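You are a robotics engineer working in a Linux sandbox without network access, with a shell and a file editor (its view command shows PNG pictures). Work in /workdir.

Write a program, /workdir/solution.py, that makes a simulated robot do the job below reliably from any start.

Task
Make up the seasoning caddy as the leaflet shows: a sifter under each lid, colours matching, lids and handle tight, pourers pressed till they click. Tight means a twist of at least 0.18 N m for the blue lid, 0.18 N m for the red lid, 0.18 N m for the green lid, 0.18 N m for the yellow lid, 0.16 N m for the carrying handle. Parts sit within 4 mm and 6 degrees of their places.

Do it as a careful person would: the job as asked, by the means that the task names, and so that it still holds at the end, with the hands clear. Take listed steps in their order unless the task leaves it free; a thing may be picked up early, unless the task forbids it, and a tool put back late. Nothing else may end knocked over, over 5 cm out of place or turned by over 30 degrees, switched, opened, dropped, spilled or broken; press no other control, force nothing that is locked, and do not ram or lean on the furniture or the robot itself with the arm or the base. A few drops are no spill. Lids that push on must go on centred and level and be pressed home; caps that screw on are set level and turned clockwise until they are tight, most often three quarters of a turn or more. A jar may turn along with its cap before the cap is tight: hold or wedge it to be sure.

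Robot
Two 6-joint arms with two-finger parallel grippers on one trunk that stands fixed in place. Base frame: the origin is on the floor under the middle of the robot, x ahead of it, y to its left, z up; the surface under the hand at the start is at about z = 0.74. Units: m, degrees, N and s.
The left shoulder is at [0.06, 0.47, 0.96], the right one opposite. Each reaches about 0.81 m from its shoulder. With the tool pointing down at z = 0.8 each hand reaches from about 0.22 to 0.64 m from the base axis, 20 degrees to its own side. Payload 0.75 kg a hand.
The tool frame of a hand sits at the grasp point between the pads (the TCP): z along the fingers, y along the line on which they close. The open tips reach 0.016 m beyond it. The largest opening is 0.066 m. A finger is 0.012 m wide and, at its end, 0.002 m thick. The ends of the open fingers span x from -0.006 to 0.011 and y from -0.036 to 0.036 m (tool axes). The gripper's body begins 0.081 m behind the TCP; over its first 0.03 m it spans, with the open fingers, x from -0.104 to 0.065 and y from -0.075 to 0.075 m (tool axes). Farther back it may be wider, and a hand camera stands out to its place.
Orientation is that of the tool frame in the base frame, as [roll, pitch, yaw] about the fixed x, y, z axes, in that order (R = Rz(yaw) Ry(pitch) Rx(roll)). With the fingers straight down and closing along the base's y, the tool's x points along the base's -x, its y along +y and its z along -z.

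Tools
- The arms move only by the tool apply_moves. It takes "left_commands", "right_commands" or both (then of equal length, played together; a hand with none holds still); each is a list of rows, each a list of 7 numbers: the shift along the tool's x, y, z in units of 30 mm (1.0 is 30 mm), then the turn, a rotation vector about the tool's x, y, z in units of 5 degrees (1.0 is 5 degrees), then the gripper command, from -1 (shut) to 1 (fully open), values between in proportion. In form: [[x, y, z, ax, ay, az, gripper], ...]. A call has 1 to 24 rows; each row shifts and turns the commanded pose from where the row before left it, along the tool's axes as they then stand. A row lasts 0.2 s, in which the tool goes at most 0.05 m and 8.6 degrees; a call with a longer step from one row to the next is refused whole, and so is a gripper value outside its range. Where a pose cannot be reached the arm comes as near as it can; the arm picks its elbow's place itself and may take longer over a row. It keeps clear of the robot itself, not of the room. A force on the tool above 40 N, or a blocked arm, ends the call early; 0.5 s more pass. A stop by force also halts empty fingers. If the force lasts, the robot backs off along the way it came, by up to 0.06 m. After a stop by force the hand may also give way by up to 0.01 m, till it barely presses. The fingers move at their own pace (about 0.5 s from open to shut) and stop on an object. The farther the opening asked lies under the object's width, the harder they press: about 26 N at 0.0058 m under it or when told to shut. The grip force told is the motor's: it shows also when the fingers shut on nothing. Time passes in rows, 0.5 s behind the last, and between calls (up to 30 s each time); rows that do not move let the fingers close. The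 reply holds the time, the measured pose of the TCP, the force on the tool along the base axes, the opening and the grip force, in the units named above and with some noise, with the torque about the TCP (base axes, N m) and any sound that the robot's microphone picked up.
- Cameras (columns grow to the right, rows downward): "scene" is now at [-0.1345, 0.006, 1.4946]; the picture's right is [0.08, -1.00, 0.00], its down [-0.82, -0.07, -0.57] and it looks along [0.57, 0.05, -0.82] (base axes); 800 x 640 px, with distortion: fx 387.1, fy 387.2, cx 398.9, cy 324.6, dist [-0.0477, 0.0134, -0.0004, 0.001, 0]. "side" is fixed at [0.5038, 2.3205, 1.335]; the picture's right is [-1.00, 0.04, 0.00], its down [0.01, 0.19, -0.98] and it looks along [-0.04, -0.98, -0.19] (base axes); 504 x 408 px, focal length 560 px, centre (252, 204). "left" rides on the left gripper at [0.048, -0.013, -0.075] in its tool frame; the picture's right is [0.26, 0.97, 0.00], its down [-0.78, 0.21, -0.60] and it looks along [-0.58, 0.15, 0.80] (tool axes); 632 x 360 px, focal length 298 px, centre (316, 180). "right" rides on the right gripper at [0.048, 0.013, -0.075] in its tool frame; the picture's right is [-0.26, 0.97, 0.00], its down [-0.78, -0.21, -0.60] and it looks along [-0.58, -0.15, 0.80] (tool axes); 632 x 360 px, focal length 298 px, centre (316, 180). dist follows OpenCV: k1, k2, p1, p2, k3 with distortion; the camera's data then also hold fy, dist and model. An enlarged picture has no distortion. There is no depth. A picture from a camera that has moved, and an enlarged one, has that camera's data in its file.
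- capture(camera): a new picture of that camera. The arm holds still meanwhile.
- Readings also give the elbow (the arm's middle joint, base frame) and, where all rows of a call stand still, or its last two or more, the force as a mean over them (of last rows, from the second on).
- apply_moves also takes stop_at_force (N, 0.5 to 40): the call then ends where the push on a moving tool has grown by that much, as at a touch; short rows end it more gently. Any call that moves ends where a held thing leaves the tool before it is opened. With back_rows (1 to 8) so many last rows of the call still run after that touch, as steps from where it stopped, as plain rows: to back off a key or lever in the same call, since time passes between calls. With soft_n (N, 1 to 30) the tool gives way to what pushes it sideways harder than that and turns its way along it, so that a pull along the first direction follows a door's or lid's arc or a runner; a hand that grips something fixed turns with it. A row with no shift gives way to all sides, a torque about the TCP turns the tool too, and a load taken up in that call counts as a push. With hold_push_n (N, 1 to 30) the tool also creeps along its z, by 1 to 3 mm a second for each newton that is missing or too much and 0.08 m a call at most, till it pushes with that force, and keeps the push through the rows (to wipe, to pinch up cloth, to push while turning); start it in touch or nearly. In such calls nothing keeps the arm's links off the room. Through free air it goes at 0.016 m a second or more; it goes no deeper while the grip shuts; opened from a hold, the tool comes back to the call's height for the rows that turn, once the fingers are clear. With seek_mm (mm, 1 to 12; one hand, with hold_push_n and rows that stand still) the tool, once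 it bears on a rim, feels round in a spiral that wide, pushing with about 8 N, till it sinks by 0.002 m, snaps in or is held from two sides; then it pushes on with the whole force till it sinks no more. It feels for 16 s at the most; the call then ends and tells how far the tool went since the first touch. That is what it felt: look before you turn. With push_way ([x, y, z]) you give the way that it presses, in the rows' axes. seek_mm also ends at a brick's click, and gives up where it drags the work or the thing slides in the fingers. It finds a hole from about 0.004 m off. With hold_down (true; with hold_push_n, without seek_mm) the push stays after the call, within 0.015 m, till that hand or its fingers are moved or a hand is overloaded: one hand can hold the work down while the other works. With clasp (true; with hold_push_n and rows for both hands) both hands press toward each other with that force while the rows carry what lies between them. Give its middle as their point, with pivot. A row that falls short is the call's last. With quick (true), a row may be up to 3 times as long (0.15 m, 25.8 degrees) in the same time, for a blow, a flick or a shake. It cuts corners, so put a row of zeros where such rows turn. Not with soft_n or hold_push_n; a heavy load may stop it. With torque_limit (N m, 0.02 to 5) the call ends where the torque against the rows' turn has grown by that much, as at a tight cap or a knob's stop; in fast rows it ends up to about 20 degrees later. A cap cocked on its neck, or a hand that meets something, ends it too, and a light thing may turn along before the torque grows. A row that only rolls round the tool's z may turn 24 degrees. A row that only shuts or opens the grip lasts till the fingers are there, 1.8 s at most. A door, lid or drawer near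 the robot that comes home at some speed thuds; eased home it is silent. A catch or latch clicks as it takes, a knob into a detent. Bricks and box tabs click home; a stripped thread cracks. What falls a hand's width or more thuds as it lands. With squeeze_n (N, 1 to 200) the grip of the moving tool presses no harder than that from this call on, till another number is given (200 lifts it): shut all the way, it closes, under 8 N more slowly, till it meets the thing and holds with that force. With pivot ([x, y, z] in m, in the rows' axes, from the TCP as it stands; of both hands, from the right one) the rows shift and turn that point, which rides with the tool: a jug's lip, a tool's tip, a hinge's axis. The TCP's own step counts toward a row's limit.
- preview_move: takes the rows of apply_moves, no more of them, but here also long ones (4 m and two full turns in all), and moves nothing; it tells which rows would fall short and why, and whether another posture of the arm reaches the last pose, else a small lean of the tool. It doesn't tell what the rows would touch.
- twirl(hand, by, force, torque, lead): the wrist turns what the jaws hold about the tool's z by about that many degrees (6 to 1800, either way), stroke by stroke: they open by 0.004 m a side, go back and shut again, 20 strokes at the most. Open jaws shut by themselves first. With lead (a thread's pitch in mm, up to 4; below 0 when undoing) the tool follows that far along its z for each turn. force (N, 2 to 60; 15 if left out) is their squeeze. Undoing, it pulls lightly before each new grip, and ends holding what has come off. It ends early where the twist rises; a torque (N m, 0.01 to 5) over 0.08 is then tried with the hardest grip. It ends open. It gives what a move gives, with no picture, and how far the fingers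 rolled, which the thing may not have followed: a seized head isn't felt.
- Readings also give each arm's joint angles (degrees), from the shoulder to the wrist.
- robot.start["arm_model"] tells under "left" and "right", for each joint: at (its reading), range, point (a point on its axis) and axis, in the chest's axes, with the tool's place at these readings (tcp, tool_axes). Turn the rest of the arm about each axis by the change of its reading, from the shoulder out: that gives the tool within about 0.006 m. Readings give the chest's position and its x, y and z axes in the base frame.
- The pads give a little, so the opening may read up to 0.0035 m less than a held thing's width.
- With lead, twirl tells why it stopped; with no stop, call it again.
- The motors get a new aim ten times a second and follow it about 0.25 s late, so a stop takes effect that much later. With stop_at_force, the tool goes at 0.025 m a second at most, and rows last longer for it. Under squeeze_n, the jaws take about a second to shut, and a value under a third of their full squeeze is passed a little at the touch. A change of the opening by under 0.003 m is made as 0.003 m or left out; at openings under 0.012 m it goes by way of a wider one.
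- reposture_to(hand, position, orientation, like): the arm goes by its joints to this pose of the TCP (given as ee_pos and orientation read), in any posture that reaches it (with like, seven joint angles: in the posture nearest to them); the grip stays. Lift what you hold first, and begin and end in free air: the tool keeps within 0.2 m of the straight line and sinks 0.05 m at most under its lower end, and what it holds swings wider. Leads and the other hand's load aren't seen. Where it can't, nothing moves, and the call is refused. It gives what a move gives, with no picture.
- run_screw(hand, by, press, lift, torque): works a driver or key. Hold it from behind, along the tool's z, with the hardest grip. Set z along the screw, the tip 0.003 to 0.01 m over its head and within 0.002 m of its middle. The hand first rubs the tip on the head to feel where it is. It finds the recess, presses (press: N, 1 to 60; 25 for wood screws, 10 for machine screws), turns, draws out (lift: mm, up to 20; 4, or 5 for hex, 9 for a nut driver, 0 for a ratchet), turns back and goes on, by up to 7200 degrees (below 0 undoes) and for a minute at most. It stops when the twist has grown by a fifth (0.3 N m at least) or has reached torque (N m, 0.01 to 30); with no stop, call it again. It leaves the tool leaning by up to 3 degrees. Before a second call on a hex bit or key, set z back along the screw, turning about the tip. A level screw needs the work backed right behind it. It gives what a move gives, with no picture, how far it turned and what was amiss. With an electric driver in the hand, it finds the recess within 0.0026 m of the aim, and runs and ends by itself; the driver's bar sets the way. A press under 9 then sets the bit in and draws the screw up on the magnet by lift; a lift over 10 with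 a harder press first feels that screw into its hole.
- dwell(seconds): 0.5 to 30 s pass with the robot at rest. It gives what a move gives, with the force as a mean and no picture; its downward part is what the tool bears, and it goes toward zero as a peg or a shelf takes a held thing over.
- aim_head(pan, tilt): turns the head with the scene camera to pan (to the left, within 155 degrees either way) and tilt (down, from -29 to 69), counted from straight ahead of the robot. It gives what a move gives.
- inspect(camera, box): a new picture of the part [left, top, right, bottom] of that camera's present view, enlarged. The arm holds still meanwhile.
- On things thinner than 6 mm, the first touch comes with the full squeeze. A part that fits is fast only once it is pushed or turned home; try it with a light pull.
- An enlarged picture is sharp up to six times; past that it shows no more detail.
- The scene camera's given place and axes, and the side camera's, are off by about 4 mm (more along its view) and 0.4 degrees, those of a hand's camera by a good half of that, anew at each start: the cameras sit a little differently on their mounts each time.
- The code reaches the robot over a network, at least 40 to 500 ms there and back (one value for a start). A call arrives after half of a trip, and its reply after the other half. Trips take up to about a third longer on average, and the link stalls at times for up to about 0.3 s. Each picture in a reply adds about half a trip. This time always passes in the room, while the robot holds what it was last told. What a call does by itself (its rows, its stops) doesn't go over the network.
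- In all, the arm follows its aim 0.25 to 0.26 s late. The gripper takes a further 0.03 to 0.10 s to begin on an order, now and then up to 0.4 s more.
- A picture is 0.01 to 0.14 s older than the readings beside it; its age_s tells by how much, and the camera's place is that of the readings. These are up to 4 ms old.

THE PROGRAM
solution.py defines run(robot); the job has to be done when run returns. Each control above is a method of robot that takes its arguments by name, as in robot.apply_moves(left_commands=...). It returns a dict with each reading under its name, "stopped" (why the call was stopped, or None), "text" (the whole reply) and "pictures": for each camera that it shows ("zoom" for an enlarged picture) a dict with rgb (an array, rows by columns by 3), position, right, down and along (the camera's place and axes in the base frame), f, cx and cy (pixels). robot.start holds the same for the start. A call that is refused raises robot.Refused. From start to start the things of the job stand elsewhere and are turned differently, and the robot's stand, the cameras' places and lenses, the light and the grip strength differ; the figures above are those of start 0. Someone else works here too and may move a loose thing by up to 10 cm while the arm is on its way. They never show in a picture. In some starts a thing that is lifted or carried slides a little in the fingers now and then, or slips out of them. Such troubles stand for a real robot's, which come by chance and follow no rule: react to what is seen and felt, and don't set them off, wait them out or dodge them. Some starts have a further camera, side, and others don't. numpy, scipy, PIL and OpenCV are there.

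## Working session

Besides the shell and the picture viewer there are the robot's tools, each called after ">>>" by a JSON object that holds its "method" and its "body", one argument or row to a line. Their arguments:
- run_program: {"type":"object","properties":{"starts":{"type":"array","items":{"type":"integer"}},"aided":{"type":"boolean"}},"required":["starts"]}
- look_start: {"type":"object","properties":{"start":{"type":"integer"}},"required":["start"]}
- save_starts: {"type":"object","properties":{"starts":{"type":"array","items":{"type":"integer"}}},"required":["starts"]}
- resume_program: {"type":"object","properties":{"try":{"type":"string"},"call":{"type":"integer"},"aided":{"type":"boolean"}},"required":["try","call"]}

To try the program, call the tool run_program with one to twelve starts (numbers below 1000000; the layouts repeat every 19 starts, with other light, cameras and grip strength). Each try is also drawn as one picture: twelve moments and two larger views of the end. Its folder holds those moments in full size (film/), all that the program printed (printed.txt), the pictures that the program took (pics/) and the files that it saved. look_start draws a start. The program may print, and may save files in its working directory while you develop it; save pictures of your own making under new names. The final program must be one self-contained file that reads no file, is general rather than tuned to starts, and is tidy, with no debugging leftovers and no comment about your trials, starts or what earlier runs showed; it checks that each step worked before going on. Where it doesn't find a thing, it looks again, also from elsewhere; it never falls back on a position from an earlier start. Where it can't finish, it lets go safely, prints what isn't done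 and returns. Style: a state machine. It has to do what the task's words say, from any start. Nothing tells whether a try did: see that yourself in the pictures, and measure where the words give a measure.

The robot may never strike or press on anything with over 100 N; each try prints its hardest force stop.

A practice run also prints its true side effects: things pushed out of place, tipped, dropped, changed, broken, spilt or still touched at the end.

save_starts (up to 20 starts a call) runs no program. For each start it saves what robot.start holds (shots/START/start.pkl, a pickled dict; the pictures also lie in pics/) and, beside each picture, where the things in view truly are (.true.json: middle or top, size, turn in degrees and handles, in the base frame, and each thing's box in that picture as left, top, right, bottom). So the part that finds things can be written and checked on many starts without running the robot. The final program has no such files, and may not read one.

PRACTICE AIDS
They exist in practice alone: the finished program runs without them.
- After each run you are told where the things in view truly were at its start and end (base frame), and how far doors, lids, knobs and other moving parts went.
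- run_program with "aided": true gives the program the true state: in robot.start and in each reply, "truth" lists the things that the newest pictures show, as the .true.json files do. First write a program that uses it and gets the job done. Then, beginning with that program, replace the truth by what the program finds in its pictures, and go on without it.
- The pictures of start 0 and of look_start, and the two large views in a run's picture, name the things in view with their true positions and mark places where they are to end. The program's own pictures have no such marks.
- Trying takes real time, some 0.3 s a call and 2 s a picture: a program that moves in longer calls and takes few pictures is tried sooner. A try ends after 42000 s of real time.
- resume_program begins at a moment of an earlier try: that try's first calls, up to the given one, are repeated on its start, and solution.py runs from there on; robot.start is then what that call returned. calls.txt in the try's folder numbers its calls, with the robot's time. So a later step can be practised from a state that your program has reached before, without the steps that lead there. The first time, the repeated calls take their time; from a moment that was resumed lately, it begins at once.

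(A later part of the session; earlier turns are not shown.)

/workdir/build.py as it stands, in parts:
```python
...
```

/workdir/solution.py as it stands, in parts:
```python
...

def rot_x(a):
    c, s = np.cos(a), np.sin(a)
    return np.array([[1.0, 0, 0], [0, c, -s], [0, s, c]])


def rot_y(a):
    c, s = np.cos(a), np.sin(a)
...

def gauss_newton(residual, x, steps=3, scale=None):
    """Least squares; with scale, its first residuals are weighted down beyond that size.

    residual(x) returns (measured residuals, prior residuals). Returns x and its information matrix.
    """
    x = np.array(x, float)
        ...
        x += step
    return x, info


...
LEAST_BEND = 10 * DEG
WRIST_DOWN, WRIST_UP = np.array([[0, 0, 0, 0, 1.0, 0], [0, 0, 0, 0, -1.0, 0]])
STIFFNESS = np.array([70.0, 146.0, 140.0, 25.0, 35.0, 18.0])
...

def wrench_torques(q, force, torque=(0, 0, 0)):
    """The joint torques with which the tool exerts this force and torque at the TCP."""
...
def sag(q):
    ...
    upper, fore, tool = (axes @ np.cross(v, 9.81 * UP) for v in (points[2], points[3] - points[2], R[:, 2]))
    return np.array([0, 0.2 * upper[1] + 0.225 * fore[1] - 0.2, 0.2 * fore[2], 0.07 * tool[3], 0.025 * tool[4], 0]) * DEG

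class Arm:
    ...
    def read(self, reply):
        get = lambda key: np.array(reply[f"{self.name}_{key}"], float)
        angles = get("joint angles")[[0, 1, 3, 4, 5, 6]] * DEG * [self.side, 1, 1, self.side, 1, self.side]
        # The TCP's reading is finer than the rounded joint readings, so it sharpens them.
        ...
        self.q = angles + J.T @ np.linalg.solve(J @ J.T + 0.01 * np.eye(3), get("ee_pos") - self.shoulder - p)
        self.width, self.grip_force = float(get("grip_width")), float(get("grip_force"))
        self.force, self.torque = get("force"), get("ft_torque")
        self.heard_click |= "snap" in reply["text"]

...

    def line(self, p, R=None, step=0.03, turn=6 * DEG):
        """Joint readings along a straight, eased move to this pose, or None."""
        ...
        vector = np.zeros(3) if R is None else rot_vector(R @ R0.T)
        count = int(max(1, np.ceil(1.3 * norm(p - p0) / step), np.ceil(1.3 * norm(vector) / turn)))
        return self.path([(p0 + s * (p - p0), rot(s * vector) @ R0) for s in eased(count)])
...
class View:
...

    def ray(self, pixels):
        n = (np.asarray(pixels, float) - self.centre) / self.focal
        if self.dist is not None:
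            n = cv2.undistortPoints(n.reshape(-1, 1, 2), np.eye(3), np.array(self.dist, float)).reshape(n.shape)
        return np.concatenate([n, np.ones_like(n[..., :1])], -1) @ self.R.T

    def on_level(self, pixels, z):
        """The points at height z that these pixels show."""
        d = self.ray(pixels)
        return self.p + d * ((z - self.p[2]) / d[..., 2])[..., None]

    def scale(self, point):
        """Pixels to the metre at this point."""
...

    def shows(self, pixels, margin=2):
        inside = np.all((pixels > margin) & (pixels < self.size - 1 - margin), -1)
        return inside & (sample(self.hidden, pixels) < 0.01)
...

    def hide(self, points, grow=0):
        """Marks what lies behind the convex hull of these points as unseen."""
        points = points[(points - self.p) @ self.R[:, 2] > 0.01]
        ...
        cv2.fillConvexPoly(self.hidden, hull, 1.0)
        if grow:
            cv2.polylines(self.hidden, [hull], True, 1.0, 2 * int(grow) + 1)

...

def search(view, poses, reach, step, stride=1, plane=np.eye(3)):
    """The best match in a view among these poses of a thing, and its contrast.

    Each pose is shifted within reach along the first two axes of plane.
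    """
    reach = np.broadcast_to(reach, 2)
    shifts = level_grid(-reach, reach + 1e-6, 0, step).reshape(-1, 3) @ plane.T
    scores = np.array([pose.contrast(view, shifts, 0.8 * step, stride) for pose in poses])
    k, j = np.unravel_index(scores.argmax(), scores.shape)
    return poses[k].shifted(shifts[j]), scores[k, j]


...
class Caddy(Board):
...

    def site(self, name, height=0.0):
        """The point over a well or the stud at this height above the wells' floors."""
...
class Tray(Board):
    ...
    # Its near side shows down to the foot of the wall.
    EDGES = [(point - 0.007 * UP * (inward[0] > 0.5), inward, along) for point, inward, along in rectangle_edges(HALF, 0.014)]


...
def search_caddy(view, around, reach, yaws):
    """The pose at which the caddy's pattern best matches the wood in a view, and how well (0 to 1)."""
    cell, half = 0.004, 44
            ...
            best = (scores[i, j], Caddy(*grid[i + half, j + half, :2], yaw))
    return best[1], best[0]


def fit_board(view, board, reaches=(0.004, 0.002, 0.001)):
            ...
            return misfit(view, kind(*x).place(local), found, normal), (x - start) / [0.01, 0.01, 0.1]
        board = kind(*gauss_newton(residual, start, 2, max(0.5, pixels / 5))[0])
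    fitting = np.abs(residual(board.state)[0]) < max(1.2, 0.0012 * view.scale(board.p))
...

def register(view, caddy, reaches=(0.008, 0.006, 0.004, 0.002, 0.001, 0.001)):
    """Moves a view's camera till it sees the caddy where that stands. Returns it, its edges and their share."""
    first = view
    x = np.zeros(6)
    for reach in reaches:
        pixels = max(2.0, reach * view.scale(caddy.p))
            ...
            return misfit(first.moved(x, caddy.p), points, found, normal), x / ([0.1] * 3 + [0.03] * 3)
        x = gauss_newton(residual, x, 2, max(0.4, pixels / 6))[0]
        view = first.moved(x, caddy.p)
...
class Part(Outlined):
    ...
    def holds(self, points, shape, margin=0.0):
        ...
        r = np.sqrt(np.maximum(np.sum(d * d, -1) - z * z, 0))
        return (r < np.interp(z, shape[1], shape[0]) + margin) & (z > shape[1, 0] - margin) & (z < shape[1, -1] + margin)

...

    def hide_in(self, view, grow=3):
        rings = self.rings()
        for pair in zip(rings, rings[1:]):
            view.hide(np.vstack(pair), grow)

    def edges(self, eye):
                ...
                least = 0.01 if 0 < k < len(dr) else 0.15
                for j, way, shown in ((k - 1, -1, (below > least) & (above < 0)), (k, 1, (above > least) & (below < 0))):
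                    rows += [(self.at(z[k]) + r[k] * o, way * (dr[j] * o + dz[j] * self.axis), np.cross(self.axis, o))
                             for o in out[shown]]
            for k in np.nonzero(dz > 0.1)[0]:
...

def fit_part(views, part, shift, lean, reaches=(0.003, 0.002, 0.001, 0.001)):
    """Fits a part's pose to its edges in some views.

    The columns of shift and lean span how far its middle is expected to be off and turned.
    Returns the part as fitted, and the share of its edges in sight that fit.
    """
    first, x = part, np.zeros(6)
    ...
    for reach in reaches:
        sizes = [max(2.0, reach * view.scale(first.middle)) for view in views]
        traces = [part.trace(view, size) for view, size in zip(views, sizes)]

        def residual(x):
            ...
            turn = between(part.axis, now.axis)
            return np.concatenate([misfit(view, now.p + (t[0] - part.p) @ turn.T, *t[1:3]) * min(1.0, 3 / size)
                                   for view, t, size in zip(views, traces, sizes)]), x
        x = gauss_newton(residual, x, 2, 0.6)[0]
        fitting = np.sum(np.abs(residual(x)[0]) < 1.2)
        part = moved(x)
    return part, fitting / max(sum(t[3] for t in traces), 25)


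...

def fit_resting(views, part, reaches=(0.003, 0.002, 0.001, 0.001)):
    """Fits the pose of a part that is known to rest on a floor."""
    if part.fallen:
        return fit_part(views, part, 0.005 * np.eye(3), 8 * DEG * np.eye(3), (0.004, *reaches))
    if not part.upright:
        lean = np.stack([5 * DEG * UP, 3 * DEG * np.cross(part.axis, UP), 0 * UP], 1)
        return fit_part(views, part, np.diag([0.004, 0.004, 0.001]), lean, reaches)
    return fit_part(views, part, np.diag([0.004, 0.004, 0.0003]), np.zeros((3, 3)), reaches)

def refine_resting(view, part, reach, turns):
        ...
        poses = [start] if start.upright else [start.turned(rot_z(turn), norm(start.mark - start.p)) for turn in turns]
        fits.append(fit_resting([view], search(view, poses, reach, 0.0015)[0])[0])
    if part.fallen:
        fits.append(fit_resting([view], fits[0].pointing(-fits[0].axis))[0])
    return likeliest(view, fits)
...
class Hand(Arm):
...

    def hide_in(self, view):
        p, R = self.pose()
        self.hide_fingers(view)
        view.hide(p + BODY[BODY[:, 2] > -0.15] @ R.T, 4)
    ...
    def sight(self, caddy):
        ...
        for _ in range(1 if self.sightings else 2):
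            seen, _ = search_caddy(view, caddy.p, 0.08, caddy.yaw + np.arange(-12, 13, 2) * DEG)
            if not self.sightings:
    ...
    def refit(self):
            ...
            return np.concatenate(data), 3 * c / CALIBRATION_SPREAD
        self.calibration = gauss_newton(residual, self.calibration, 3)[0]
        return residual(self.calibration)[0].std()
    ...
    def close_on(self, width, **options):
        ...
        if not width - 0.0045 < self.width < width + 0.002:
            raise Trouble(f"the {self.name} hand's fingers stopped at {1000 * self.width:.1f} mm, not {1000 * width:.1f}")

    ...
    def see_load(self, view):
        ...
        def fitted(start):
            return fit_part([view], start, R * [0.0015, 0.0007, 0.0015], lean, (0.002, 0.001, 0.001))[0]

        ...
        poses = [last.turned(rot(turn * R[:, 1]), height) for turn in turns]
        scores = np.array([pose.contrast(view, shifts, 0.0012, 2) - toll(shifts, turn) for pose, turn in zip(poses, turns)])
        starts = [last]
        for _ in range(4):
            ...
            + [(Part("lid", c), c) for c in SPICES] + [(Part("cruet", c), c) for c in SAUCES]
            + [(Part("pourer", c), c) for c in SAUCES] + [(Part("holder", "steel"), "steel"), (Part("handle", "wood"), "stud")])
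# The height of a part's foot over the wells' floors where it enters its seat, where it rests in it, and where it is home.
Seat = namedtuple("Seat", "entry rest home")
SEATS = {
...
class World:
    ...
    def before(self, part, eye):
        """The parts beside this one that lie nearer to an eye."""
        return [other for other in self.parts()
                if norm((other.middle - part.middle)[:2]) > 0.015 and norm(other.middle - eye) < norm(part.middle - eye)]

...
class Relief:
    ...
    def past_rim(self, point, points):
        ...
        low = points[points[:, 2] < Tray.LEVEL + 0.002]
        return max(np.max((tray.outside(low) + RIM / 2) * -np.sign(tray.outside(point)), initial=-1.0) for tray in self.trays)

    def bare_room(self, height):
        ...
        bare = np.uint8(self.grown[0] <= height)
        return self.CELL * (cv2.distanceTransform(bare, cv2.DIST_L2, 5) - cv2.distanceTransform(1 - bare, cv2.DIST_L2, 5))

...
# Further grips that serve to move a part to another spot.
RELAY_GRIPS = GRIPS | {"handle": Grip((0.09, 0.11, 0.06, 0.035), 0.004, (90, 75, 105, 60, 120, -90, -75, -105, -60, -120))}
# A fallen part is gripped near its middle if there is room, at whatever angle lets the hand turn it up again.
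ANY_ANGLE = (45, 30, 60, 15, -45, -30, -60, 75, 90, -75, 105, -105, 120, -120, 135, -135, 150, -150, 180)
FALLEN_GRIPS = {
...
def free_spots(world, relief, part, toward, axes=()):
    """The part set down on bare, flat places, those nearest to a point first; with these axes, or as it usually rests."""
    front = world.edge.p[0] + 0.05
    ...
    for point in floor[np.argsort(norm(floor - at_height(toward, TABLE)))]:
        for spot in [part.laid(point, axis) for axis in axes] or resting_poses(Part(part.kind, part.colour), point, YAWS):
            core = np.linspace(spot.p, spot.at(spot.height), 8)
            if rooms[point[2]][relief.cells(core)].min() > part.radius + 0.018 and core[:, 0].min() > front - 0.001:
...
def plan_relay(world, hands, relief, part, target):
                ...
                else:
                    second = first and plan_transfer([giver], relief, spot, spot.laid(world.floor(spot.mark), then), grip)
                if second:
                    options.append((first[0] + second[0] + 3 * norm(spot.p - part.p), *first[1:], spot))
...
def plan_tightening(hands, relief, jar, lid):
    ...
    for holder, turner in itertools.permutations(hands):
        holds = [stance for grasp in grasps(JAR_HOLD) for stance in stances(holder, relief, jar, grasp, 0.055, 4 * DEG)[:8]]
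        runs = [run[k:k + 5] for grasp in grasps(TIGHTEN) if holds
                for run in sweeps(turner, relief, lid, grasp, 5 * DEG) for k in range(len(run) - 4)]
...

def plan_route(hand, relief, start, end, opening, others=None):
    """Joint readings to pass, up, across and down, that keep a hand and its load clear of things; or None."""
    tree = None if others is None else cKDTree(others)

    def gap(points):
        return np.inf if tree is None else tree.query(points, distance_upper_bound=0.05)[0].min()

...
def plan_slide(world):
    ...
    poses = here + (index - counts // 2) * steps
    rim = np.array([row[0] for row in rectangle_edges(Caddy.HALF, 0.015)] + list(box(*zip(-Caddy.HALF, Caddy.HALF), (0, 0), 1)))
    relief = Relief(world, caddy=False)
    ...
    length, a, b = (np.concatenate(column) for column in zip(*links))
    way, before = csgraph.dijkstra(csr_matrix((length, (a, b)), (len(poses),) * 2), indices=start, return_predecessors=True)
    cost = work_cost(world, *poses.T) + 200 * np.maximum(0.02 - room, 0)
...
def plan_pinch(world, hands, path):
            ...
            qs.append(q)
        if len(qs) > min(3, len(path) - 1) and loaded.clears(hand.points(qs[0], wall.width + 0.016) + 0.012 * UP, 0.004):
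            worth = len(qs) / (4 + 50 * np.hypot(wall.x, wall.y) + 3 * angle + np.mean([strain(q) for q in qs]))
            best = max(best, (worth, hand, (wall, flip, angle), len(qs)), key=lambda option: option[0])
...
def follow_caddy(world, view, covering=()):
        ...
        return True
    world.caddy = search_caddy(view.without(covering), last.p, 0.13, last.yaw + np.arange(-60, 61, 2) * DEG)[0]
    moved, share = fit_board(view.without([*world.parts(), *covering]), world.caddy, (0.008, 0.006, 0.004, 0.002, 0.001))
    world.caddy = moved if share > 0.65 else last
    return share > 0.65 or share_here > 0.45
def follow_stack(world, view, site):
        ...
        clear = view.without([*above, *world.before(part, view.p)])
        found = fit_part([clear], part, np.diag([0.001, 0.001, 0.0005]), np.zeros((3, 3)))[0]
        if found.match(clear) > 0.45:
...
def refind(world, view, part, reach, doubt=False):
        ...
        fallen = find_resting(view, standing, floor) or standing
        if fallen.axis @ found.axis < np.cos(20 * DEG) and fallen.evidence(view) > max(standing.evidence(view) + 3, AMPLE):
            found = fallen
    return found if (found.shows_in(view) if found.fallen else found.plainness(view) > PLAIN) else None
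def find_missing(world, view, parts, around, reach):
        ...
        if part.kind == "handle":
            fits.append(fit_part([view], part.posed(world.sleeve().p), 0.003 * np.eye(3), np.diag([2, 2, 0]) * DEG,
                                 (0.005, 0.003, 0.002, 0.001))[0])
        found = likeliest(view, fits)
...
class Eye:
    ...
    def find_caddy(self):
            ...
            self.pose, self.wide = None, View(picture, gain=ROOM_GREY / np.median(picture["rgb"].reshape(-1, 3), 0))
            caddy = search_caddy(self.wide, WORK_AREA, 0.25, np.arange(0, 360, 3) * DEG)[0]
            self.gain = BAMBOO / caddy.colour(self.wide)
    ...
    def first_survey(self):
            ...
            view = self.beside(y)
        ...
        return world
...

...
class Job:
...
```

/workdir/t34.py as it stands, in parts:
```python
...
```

```bash
cd /workdir && cat > /tmp/e.py <<'E'
from ed import sub
sub('10','''def rot_x(a):
    c, s = np.cos(a), np.sin(a)
    return np.array([[1.0, 0, 0], [0, c, -s], [0, s, c]])


''','')
sub('10','def gauss_newton(residual, x, steps=3, scale=None):','def gauss_newton(residual, x, steps, scale=None):')
sub('20','WRIST_DOWN, WRIST_UP = np.array([[0, 0, 0, 0, 1.0, 0], [0, 0, 0, 0, -1.0, 0]])','WRIST_DOWN = np.array([0, 0, 0, 0, 1.0, 0])')
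sub('20','def wrench_torques(q, force, torque=(0, 0, 0)):','def wrench_torques(q, force, torque):')
sub('20','''    return np.array([0, 0.2 * upper[1] + 0.225 * fore[1] - 0.2, 0.2 * fore[2], 0.07 * tool[3], 0.025 * tool[4], 0]) * DEG''',
'''    shoulder = 0.2 * upper[1] + 0.225 * fore[1] - 0.2
    return np.array([0, shoulder, 0.2 * fore[2], 0.07 * tool[3], 0.025 * tool[4], 0]) * DEG''')
sub('20','''        get = lambda key: np.array(reply[f"{self.name}_{key}"], float)
        angles''','''        def get(key):
            return np.array(reply[f"{self.name}_{key}"], float)

        angles''')
sub('20','''        self.width, self.grip_force = float(get("grip_width")), float(get("grip_force"))
        self.force, self.torque = get("force"), get("ft_torque")
''','''        self.width, self.force, self.torque = float(get("grip_width")), get("force"), get("ft_torque")
''')
sub('20','def line(self, p, R=None, step=0.03, turn=6 * DEG):','def line(self, p, R=None, step=0.03):')
sub('20','np.ceil(1.3 * norm(vector) / turn)','np.ceil(1.3 * norm(vector) / (6 * DEG))')
sub('30','''    def ray(self, pixels):
        n = (np.asarray(pixels, float) - self.centre) / self.focal
        if self.dist is not None:
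            n = cv2.undistortPoints(n.reshape(-1, 1, 2), np.eye(3), np.array(self.dist, float)).reshape(n.shape)
        return np.concatenate([n, np.ones_like(n[..., :1])], -1) @ self.R.T

    def on_level(self, pixels, z):
        """The points at height z that these pixels show."""
        d = self.ray(pixels)
        return self.p + d * ((z - self.p[2]) / d[..., 2])[..., None]

''','')
sub('30','''    def shows(self, pixels, margin=2):
        inside = np.all((pixels > margin) & (pixels < self.size - 1 - margin), -1)''','''    def shows(self, pixels):
        inside = np.all((pixels > 2) & (pixels < self.size - 3), -1)''')
sub('30','''    def hide(self, points, grow=0):
        """Marks what lies behind the convex hull of these points as unseen."""''','''    def hide(self, points, grow):
        """Marks what lies behind the convex hull of these points, grown by some pixels, as unseen."""''')
sub('30','''        if grow:
            cv2.polylines(self.hidden, [hull], True, 1.0, 2 * int(grow) + 1)''','''        cv2.polylines(self.hidden, [hull], True, 1.0, 2 * grow + 1)''')
sub('30','''def search(view, poses, reach, step, stride=1, plane=np.eye(3)):
    """The best match in a view among these poses of a thing, and its contrast.

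    Each pose is shifted within reach along the first two axes of plane.
    """''','''def search(view, poses, reach, step, stride=1):
    """The best match in a view among these poses of a thing, each shifted on the level within reach."""''')
sub('30','.reshape(-1, 3) @ plane.T\n','.reshape(-1, 3)\n')
sub('30','    return poses[k].shifted(shifts[j]), scores[k, j]\n','    return poses[k].shifted(shifts[j])\n')
sub('45','fit_resting([view], search(view, poses, reach, 0.0015)[0])[0]','fit_resting(view, search(view, poses, reach, 0.0015))')
sub('45','fit_resting([view], fits[0].pointing(-fits[0].axis))[0]','fit_resting(view, fits[0].pointing(-fits[0].axis))')
sub('70','''            world.trays[side] = fit_board(view, search(view, turned(Tray, 0.48, y, range(-8, 9, 2)), 0.09, 0.005, 2)[0])[0]''',
'''            tray = search(view, turned(Tray, 0.48, y, range(-8, 9, 2)), 0.09, 0.005, 2)
            world.trays[side] = fit_board(view, tray)[0]''')
sub('70','(0.12, 0.15), 0.007)[0]','(0.12, 0.15), 0.007)')
sub('70','(0.06, 0), 0.003)[0]','(0.06, 0), 0.003)')
sub('40','def site(self, name, height=0.0):','def site(self, name, height):')
sub('40','''    EDGES = [(point - 0.007 * UP * (inward[0] > 0.5), inward, along) for point, inward, along in rectangle_edges(HALF, 0.014)]''',
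'''    EDGES = [(point - 0.007 * UP * (inward[0] > 0.5), inward, along)
             for point, inward, along in rectangle_edges(HALF, 0.014)]''')
sub('40','def register(view, caddy, reaches=(0.008, 0.006, 0.004, 0.002, 0.001, 0.001)):','def register(view, caddy):')
sub('40','''    x = np.zeros(6)
    for reach in reaches:''','''    x = np.zeros(6)
    for reach in (0.008, 0.006, 0.004, 0.002, 0.001, 0.001):''')
sub('40','''    """The pose at which the caddy's pattern best matches the wood in a view, and how well (0 to 1)."""''','''    """The pose at which the caddy's pattern best matches the wood in a view."""''')
sub('40','    return best[1], best[0]\n','    return best[1]\n')
sub('50','seen, _ = search_caddy(','seen = search_caddy(')
sub('70','last.yaw + np.arange(-60, 61, 2) * DEG)[0]','last.yaw + np.arange(-60, 61, 2) * DEG)')
sub('70','np.arange(0, 360, 3) * DEG)[0]','np.arange(0, 360, 3) * DEG)')
sub('45','''        return (r < np.interp(z, shape[1], shape[0]) + margin) & (z > shape[1, 0] - margin) & (z < shape[1, -1] + margin)''',
'''        radii, heights = shape
        return (r < np.interp(z, heights, radii) + margin) & (z > heights[0] - margin) & (z < heights[-1] + margin)''')
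sub('45','''    def hide_in(self, view, grow=3):
        rings = self.rings()
        for pair in zip(rings, rings[1:]):
            view.hide(np.vstack(pair), grow)''','''    def hide_in(self, view):
        for pair in itertools.pairwise(self.rings()):
            view.hide(np.vstack(pair), 3)''')
sub('45','''                for j, way, shown in ((k - 1, -1, (below > least) & (above < 0)), (k, 1, (above > least) & (below < 0))):
''','''                for j, way, own, other in ((k - 1, -1, below, above), (k, 1, above, below)):
''')
sub('45','                             for o in out[shown]]','                             for o in out[(own > least) & (other < 0)]]')
sub('45','''def fit_part(views, part, shift, lean, reaches=(0.003, 0.002, 0.001, 0.001)):
    """Fits a part's pose to its edges in some views.

    The columns of shift and lean span how far its middle is expected to be off and turned.
    Returns the part as fitted, and the share of its edges in sight that fit.
    """''','''def fit_part(view, part, shift, lean, reaches=(0.003, 0.002, 0.001, 0.001)):
    """Fits a part's pose to its edges in a view.

    The columns of shift and lean span how far its middle is expected to be off and turned.
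    """''')
sub('45','''        sizes = [max(2.0, reach * view.scale(first.middle)) for view in views]
        traces = [part.trace(view, size) for view, size in zip(views, sizes)]
''','''        pixels = max(2.0, reach * view.scale(first.middle))
        points, found, normal, _ = part.trace(view, pixels)
''')
sub('45','''            return np.concatenate([misfit(view, now.p + (t[0] - part.p) @ turn.T, *t[1:3]) * min(1.0, 3 / size)
                                   for view, t, size in zip(views, traces, sizes)]), x
        x = gauss_newton(residual, x, 2, 0.6)[0]
        fitting = np.sum(np.abs(residual(x)[0]) < 1.2)
        part = moved(x)
    return part, fitting / max(sum(t[3] for t in traces), 25)
''','''            return misfit(view, now.p + (points - part.p) @ turn.T, found, normal) * min(1.0, 3 / pixels), x
        x = gauss_newton(residual, x, 2, 0.6)
        part = moved(x)
    return part
''')
sub('45','def fit_resting(views, part, reaches=(0.003, 0.002, 0.001, 0.001)):','def fit_resting(view, part):')
sub('45','fit_part(views, part, 0.005 * np.eye(3), 8 * DEG * np.eye(3), (0.004, *reaches))','fit_part(view, part, 0.005 * np.eye(3), 8 * DEG * np.eye(3), (0.004, 0.003, 0.002, 0.001, 0.001))')
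sub('45','fit_part(views, part, np.diag([0.004, 0.004, 0.001]), lean, reaches)','fit_part(view, part, np.diag([0.004, 0.004, 0.001]), lean)')
sub('45','fit_part(views, part, np.diag([0.004, 0.004, 0.0003]), np.zeros((3, 3)), reaches)','fit_part(view, part, np.diag([0.004, 0.004, 0.0003]), np.zeros((3, 3)))')
sub('50','fit_part([view], start, R * [0.0015, 0.0007, 0.0015], lean, (0.002, 0.001, 0.001))[0]','fit_part(view, start, R * [0.0015, 0.0007, 0.0015], lean, (0.002, 0.001, 0.001))')
sub('70','fit_part([clear], part, np.diag([0.001, 0.001, 0.0005]), np.zeros((3, 3)))[0]','fit_part(clear, part, np.diag([0.001, 0.001, 0.0005]), np.zeros((3, 3)))')
sub('70','fit_part([view], part.posed(world.sleeve().p)','fit_part(view, part.posed(world.sleeve().p)')
sub('70','(0.005, 0.003, 0.002, 0.001))[0])','(0.005, 0.003, 0.002, 0.001)))')
sub('80','fit_part([view], self.world.seat','fit_part(view, self.world.seat')
sub('80','(0.004, 0.003, 0.002, 0.001, 0.001))[0]','(0.004, 0.003, 0.002, 0.001, 0.001))')
sub('10','''    residual(x) returns (measured residuals, prior residuals). Returns x and its information matrix.
''','''    residual(x) returns (measured residuals, prior residuals).
''')
sub('10','    return x, info\n','    return x\n')
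sub('40','max(0.5, pixels / 5))[0])','max(0.5, pixels / 5)))')
sub('40','max(0.4, pixels / 6))[0]','max(0.4, pixels / 6))')
sub('50','self.calibration, 3)[0]','self.calibration, 3)')
sub('50','''            raise Trouble(f"the {self.name} hand's fingers stopped at {1000 * self.width:.1f} mm, not {1000 * width:.1f}")''',
'''            raise Trouble(f"the {self.name} fingers stopped at {1000 * self.width:.1f} mm, not {1000 * width:.1f}")''')
sub('50','''        scores = np.array([pose.contrast(view, shifts, 0.0012, 2) - toll(shifts, turn) for pose, turn in zip(poses, turns)])''',
'''        scores = np.array([pose.contrast(view, shifts, 0.0012, 2) - toll(shifts, turn)
                           for pose, turn in zip(poses, turns)])''')
sub('55','''            + [(Part("pourer", c), c) for c in SAUCES] + [(Part("holder", "steel"), "steel"), (Part("handle", "wood"), "stud")])
# The height of a part's foot over the wells' floors where it enters its seat, where it rests in it, and where it is home.''',
'''            + [(Part("pourer", c), c) for c in SAUCES]
            + [(Part("holder", "steel"), "steel"), (Part("handle", "wood"), "stud")])
# The height of a part's foot over the wells' floors where it enters its seat, rests in it, and is home.''')
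sub('55','''        return [other for other in self.parts()
                if norm((other.middle - part.middle)[:2]) > 0.015 and norm(other.middle - eye) < norm(part.middle - eye)]''',
'''        beside = [other for other in self.parts() if norm((other.middle - part.middle)[:2]) > 0.015]
        return [other for other in beside if norm(other.middle - eye) < norm(part.middle - eye)]''')
sub('55','''        return max(np.max((tray.outside(low) + RIM / 2) * -np.sign(tray.outside(point)), initial=-1.0) for tray in self.trays)''',
'''        return max(np.max((tray.outside(low) + RIM / 2) * -np.sign(tray.outside(point)), initial=-1.0)
                   for tray in self.trays)''')
sub('55','''        return self.CELL * (cv2.distanceTransform(bare, cv2.DIST_L2, 5) - cv2.distanceTransform(1 - bare, cv2.DIST_L2, 5))''',
'''        outside, inside = (cv2.distanceTransform(cells, cv2.DIST_L2, 5) for cells in (bare, 1 - bare))
        return self.CELL * (outside - inside)''')
sub('60','''RELAY_GRIPS = GRIPS | {"handle": Grip((0.09, 0.11, 0.06, 0.035), 0.004, (90, 75, 105, 60, 120, -90, -75, -105, -60, -120))}''',
'''RELAY_GRIPS = GRIPS | {
    "handle": Grip((0.09, 0.11, 0.06, 0.035), 0.004, (90, 75, 105, 60, 120, -90, -75, -105, -60, -120)),
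}''')
sub('60','''    """The part set down on bare, flat places, those nearest to a point first; with these axes, or as it usually rests."""''',
'''    """The part set down on bare places, those nearest to a point first; with these axes, or as it usually rests."""''')
sub('60','''        for spot in [part.laid(point, axis) for axis in axes] or resting_poses(Part(part.kind, part.colour), point, YAWS):
''','''        laid = [part.laid(point, axis) for axis in axes]
        for spot in laid or resting_poses(Part(part.kind, part.colour), point, YAWS):
''')
sub('60','''                    second = first and plan_transfer([giver], relief, spot, spot.laid(world.floor(spot.mark), then), grip)
''','''                    further = spot.laid(world.floor(spot.mark), then)
                    second = first and plan_transfer([giver], relief, spot, further, grip)
''')
sub('60','''        holds = [stance for grasp in grasps(JAR_HOLD) for stance in stances(holder, relief, jar, grasp, 0.055, 4 * DEG)[:8]]''',
'''        holds = [stance for grasp in grasps(JAR_HOLD)
                 for stance in stances(holder, relief, jar, grasp, 0.055, 4 * DEG)[:8]]''')
sub('60','''    rim = np.array([row[0] for row in rectangle_edges(Caddy.HALF, 0.015)] + list(box(*zip(-Caddy.HALF, Caddy.HALF), (0, 0), 1)))''',
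'''    corners = box(*zip(-Caddy.HALF, Caddy.HALF), (0, 0), 1)
    rim = np.array([*(row[0] for row in rectangle_edges(Caddy.HALF, 0.015)), *corners])''')
sub('60','''    way, before = csgraph.dijkstra(csr_matrix((length, (a, b)), (len(poses),) * 2), indices=start, return_predecessors=True)''',
'''    graph = csr_matrix((length, (a, b)), (len(poses),) * 2)
    way, before = csgraph.dijkstra(graph, indices=start, return_predecessors=True)''')
sub('60','''        if len(qs) > min(3, len(path) - 1) and loaded.clears(hand.points(qs[0], wall.width + 0.016) + 0.012 * UP, 0.004):
''','''        far_enough = len(qs) > min(3, len(path) - 1)
        if far_enough and loaded.clears(hand.points(qs[0], wall.width + 0.016) + 0.012 * UP, 0.004):
''')
sub('70','''    moved, share = fit_board(view.without([*world.parts(), *covering]), world.caddy, (0.008, 0.006, 0.004, 0.002, 0.001))
''','''    clear = view.without([*world.parts(), *covering])
    moved, share = fit_board(clear, world.caddy, (0.008, 0.006, 0.004, 0.002, 0.001))
''')
sub('70','''        if fallen.axis @ found.axis < np.cos(20 * DEG) and fallen.evidence(view) > max(standing.evidence(view) + 3, AMPLE):
''','''        needed = max(standing.evidence(view) + 3, AMPLE)
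        if fallen.axis @ found.axis < np.cos(20 * DEG) and fallen.evidence(view) > needed:
''')
sub('70','''                find_missing(world, view, sorted(parts, key=lambda part: list(USUAL_SIDE).index(part.kind)), centre, 0.25)''',
'''                parts.sort(key=lambda part: list(USUAL_SIDE).index(part.kind))
                find_missing(world, view, parts, centre, 0.25)''')
sub('80','''        options = [(stance, spot) for spot in [*spots, self.source] for stance in stances(hand, relief, spot, hand.grasp, 0.035)[:1]]''',
'''        options = [(stance, spot) for spot in [*spots, self.source]
                   for stance in stances(hand, relief, spot, hand.grasp, 0.035)[:1]]''')
sub('80','''        """The stance in which the part was set in, if the hand is still there; then others, each unlike those before."""''',
'''        """The stance that set the part in, if the hand is still there; then others, each unlike those before."""''')
sub('80','''                    hand.move(hand.pose()[0] - np.min(points[:, 2] - Relief(self.world).under(points, 0.002)) * UP, step=0.012)
''','''                    room = np.min(points[:, 2] - Relief(self.world).under(points, 0.002))
                    hand.move(hand.pose()[0] - room * UP, step=0.012)
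''')
sub('60','def plan_route(hand, relief, start, end, opening, others=None):','def plan_route(hand, relief, start, end, opening, others):')
sub('60','''    """Joint readings to pass, up, across and down, that keep a hand and its load clear of things; or None."""
    tree = None if others is None else cKDTree(others)
''','''    """Joint readings to pass, up, across and down, clear of things and of the other hand's points; or None."""
    tree = cKDTree(others)
''')
sub('60','return np.inf if tree is None else tree.query(','return tree.query(')
E
PYTHONPATH=. python3 /tmp/e.py && python3 build.py && python3 lint.py | tr '\n' ';'; grep -n "fit_part(\|search(\|search_caddy(\|fit_resting(\|gauss_newton(" solution.py | cut -c1-160; grep -n "plan_route\|fit_part\|search_caddy\|\.site(" exp/dev.py exp/drops.py exp/full.py dv.py t8.py t58.py| cut -c1-200
```

```text
unused arg edges eye 639;default never used send openings;93:def gauss_newton(residual, x, steps, scale=None):
583:def search(view, poses, reach, step, stride=1):
680:def search_caddy(view, around, reach, yaws):
711:        board = kind(*gauss_newton(residual, start, 2, max(0.5, pixels / 5)))
726:        x = gauss_newton(residual, x, 2, max(0.4, pixels / 6))
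926:def fit_part(view, part, shift, lean, reaches=(0.003, 0.002, 0.001, 0.001)):
944:        x = gauss_newton(residual, x, 2, 0.6)
963:def fit_resting(view, part):
966:        return fit_part(view, part, 0.005 * np.eye(3), 8 * DEG * np.eye(3), (0.004, 0.003, 0.002, 0.001, 0.001))
969:        return fit_part(view, part, np.diag([0.004, 0.004, 0.001]), lean)
970:    return fit_part(view, part, np.diag([0.004, 0.004, 0.0003]), np.zeros((3, 3)))
982:        fits.append(fit_resting(view, search(view, poses, reach, 0.0015)))
984:        fits.append(fit_resting(view, fits[0].pointing(-fits[0].axis)))
1153:            seen = search_caddy(view, caddy.p, 0.08, caddy.yaw + np.arange(-12, 13, 2) * DEG)
1185:        self.calibration = gauss_newton(residual, self.calibration, 3)
1304:            return fit_part(view, start, R * [0.0015, 0.0007, 0.0015], lean, (0.002, 0.001, 0.001))
1892:    world.caddy = search_caddy(view.without(covering), last.p, 0.13, last.yaw + np.arange(-60, 61, 2) * DEG)
1904:        found = fit_part(clear, part, np.diag([0.001, 0.001, 0.0005]), np.zeros((3, 3)))
1939:            fits.append(fit_part(view, part.posed(world.sleeve().p), 0.003 * np.eye(3), np.diag([2, 2, 0]) * DEG,
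1972:            caddy = search_caddy(self.wide, WORK_AREA, 0.25, np.arange(0, 360, 3) * DEG)
1989:            tray = search(view, turned(Tray, 0.48, y, range(-8, 9, 2)), 0.09, 0.005, 2)
1992:        leaflet = search(self.wide, turned(Leaflet, x + 0.2, y, range(-12, 13, 2)), (0.12, 0.15), 0.007)
1994:        world.edge = search(self.wide, turned(TableEdge, x - 0.22, y, np.arange(-3, 3.1, 0.5)), (0.06, 0), 0.003)
2135:        fits = [fit_part(view, self.world.seat(part, site, height), np.diag([0.0015, 0.0015, 0.003]),
2207:    def search(self):
exp/dev.py:103:            yaw=w.caddy.yaw+wrap(2*(cad[0]['yaw']*DEG-w.caddy.yaw))/2; base=Caddy(*cad[0]['centre'][:2],yaw).site(site)-w.caddy.site(site)
exp/drops.py:10:    route=q is not None and plan_route(hand,Relief(job.world),hand.q,q,hand.width)
dv.py:51:    cad,sc=search_caddy(v,np.array([.47,.07]),0.25,np.arange(0,360,3)*DEG); gain=BAMBOO/cad.colour(v)
dv.py:73:    if path: dots(im,T(np.array([path[-1].site(n) for n in SPICES])),(255,255,0),3)
t8.py:6:    r=plan_route(hand,rel,hand.solve(a.p+.03*UP,a.R,a.q),hand.solve(b.p+.03*UP,b.R,b.q),width_at(part,a.grasp.height),others); hand.held=None
```

```bash
cd /workdir && cat > /tmp/e.py <<'E'
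from ed import sub
sub('80','hand.run([hand.solve(p, R, stance.q)], force=-push * UP, free=False)','hand.run(hand.path([(p, R)]), force=-push * UP, free=False)')
sub('80','''            except (Trouble, self.robot.Refused) as trouble:
                print(f"{self.doing()}: {trouble}")''','''            except (Trouble, ValueError, self.robot.Refused) as trouble:
                # A ValueError comes from a fit to a picture that shows nothing to fit to.
                print(f"{self.doing()}: {trouble}")''')
E
PYTHONPATH=. python3 /tmp/e.py
sed -i 's/\.site(site)-w.caddy.site(site)/.site(site,0)-w.caddy.site(site,0)/' exp/dev.py
sed -i 's/plan_route(hand,Relief(job.world),hand.q,q,hand.width)/plan_route(hand,Relief(job.world),hand.q,q,hand.width,job.other(hand).points(job.other(hand).q,OPEN))/' exp/drops.py
sed -i 's/cad,sc=search_caddy/cad=search_caddy/; s/path\[-1\].site(n)/path[-1].site(n,0)/' dv.py
cat t8.py | head -40; ls t30.py t34.py; cat t30.py | head -30; nproc; free -m | head -2
```

```text
from dv import *
def d(s): return '%s%d/%.0f'%(s.hand.name[0],round(s.grasp.angle/DEG),s.cost)+('h%.0f'%(s.grasp.height*1e3) if HH else '')
HH=False
def route(w,hand,part,a,b,tgt,others):
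    rel=Relief(w,[part]); hand.q=a.q; hand.held=part.into(a.p,a.R)
    r=plan_route(hand,rel,hand.solve(a.p+.03*UP,a.R,a.q),hand.solve(b.p+.03*UP,b.R,b.q),width_at(part,a.grasp.height),others); hand.held=None
    return '' if r else '!ROUTE'
def dry(i,show=('jar','cruet','holder'),tight=False):
    w,hands=world_of(i); path=plan_slide(w)
    if path: w.caddy=path[-1]
    t0=time.time(); line=[]
    for p,site in ASSEMBLY:
        S=SEATS[p.kind]; tgt=w.seat(p,site,S.rest); opts=[l for l in w.loose if (l.kind,l.colour)==(p.kind,p.colour)]
        if not opts: line.append('?'+str(p)); w.fit(w.seat(p,site,S.home),site); continue
        best=None
        for part in opts:
            rel=Relief(w,[part]); t=plan_transfer(hands,rel,part,tgt,GRIPS[part.kind])
            if t and (best is None or t[0]<best[0][0]): best=(t,part)
        s=p.kind[0]+site[0]+':'
        if best:
            t,part=best; s+=d(t[1])+'>%.0f'%t[2].cost+route(w,t[1].hand,part,t[1],t[2],tgt,None)
            if viewpoint(Relief(w),t[1],part.mark,clearance(part,t[1])) is None: s+='!VIEW'
            if t[0]>8: s+='!'
        else:
            for part in opts:
                rel=Relief(w,[part]); r=plan_relay(w,hands,rel,part,tgt)
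                if r: break
            s+='RELAY %s %.0f'%(d(r[1]),r[0]) if r else '!NONE'
        w.loose.remove(part); w.fit(w.seat(p,site,S.home),site)
        rel=Relief(w,[k for k in w.fitted if k[1]==site])
        if p.kind in('lid','handle') and tight:
            run=plan_stroke(hands,rel,tgt); s+=' S%sx%d'%(d(run[0]),len(run)) if run else ' !STROKE'
        if p.kind=='lid' and tight:
            tt=plan_tightening(hands,rel,w.on_caddy('jar',site),w.on_caddy('lid',site)); s+=' T%s,%s=%.0f'%(d(tt[1]),d(tt[2][0]),tt[0]) if tt else ' !TIGHT'
        if p.kind=='pourer' and tight:
            o=plan_pick(hands,rel,w.on_caddy('pourer',site),PRESS); s+=' P'+d(o[0]) if o else ' !PRESS'
        if p.kind in show or '!' in s or 'RELAY' in s: line.append(s)
    print(i,' '.join(line),'%.0fs'%(time.time()-t0),flush=True)
if __name__=='__main__':
    for i in eval(sys.argv[1]): dry(i,*map(eval,sys.argv[2:]))
t30.py
t34.py
from dv import *
for i in eval(sys.argv[1]):
    vs,cad,T,sh=views_of(i); w,hs=world_of(i); old=w.loose; w.loose=[]; e=Eye(None); t0=time.time()
    e.beside=lambda y: vs['left' if y>cad.p[1] else 'right']; e.middle=lambda y: vs['middle']
    e.survey(w,SIDES); s=''; low={}
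    for p in w.loose:
        o=min([o for o in old if (o.kind,o.colour)==(p.kind,p.colour)],key=lambda o:norm(o.middle-p.middle))
        d=norm(o.middle-p.middle)*1e3; a=angle_between(o.axis,p.axis)/DEG
        v=vs['left' if p.p[1]>cad.p[1] else 'right']; pl=p.match(v.without(w.before(p,v.p))); low[p.kind]=min(low.get(p.kind,1),pl)
        if (d>2 or a>6) and p.kind!="pourer": s+=' %s %.0fmm %.0fdeg %.2f;'%(p,d,a,pl)
    t1=time.time()-t0; pickle.dump([(p.kind,p.colour,p.p,p.axis) for p in w.loose],open("tmp/loose%d.pkl"%i,"wb"))
    # false matches: with everything hidden, look for each kind again
    fp={}
    for k in ('left','right','middle'):
        v=vs[k].without(w.loose); v.hide(cad.place(box(*zip(-Caddy.HALF, Caddy.HALF), (TABLE - TOP, 0), 1)), 2); v.hide(w.leaflet.edges(v.p)[0][0],3); v.hide(np.vstack([w.edge.place(box((0, 0), (-1, 1), (0, 0), 0.1)),box((0, PLATE_FRONT), (-1, 1), (TABLE, PLATE_TOP), 0.1)]), 2)
        c=w.trays[k].p if k!='middle' else np.array([.47,cad.p[1]]); fl=w.floor(level_grid(c[:2]-.25,c[:2]+.25,TABLE,.003).reshape(-1,3)); fl=fl[cad.outside(fl)>.005]
        for o in w.loose: fl=fl[~o.holds(fl+.008*UP,BULK[o.kind],.008)]
        for p in [Part('sifter','white'),Part('holder','steel'),Part('pourer','black'),Part('cruet','black'),Part('handle','wood'),Part('lid','green')]:
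            f=find_resting(v,p,fl); fp[p.kind]=max(fp.get(p.kind,0),f.match(v) if f else 0)
    print(i,'missing',[str(m) for m in w.missing],s,'| low',' '.join('%s %.2f'%(k[:2],x) for k,x in low.items()),'| false',' '.join('%s %.2f'%(k[:2],x) for k,x in fp.items()),'%.0fs'%t1,flush=True)
2
               total        used        free      shared  buff/cache   available
Mem:            3984         394        3577          13         272        3590
```

```bash
cd /workdir && sed -i "s/route(w,t\[1\].hand,part,t\[1\],t\[2\],tgt,None)/route(w,t[1].hand,part,t[1],t[2],tgt,np.array([[0,0,3.]]))/" t8.py && (timeout 500 python3 t30.py "[0,8]" & timeout 500 python3 t8.py "[1,13]" "('lid','handle')" True; wait); python3 build.py && python3 lint.py; wc -l solution.py; tail -5 solution.py; cp -r src old/src_059
```

```text
0 missing []  black cruet 3mm 0deg 0.78; orange cruet 3mm 0deg 0.72; | low ja 0.73 cr 0.72 po 0.83 ho 0.83 si 0.86 li 0.83 ha 0.81 | false si 0.62 ho 0.52 po 0.59 cr 0.39 ha 0.00 li 0.00 15s
1 lb:r10/0>0 Sr0/0x45 Tr64/6,l20/0=8 lr:r10/1>0 Sl0/1x46 Tr64/3,l20/0=5 lg:r20/1>0 Sl0/0x45 Tr64/2,l20/0=4 ly:r30/1>0 Sl30/1x19 Tr64/1,l20/0=4 hs:r-70/0>0 Sl0/1x46 42s
8 missing []  black cruet 3mm 0deg 0.83; orange cruet 3mm 0deg 0.78; | low ja 0.74 cr 0.78 po 0.80 ho 0.74 si 0.86 li 0.79 ha 0.89 | false si 0.59 ho 0.52 po 0.58 cr 0.35 ha 0.00 li 0.00 13s
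13 lb:r20/1>0 Sr0/1x45 Tr64/5,l20/0=7 lr:r0/0>1 Sl0/1x45 Tr64/3,l20/0=5 lg:r10/1>0 Sl0/1x45 Tr64/2,l20/1=5 ly:r20/1>0 Sl30/0x16 Tr64/1,l20/0=3 hs:r-70/0>0 Sl0/0x45 38s
unused arg edges eye 639
default never used send openings
2540 solution.py


def run(robot):
    job = Job(robot)
    job.run(job.set_up)
```

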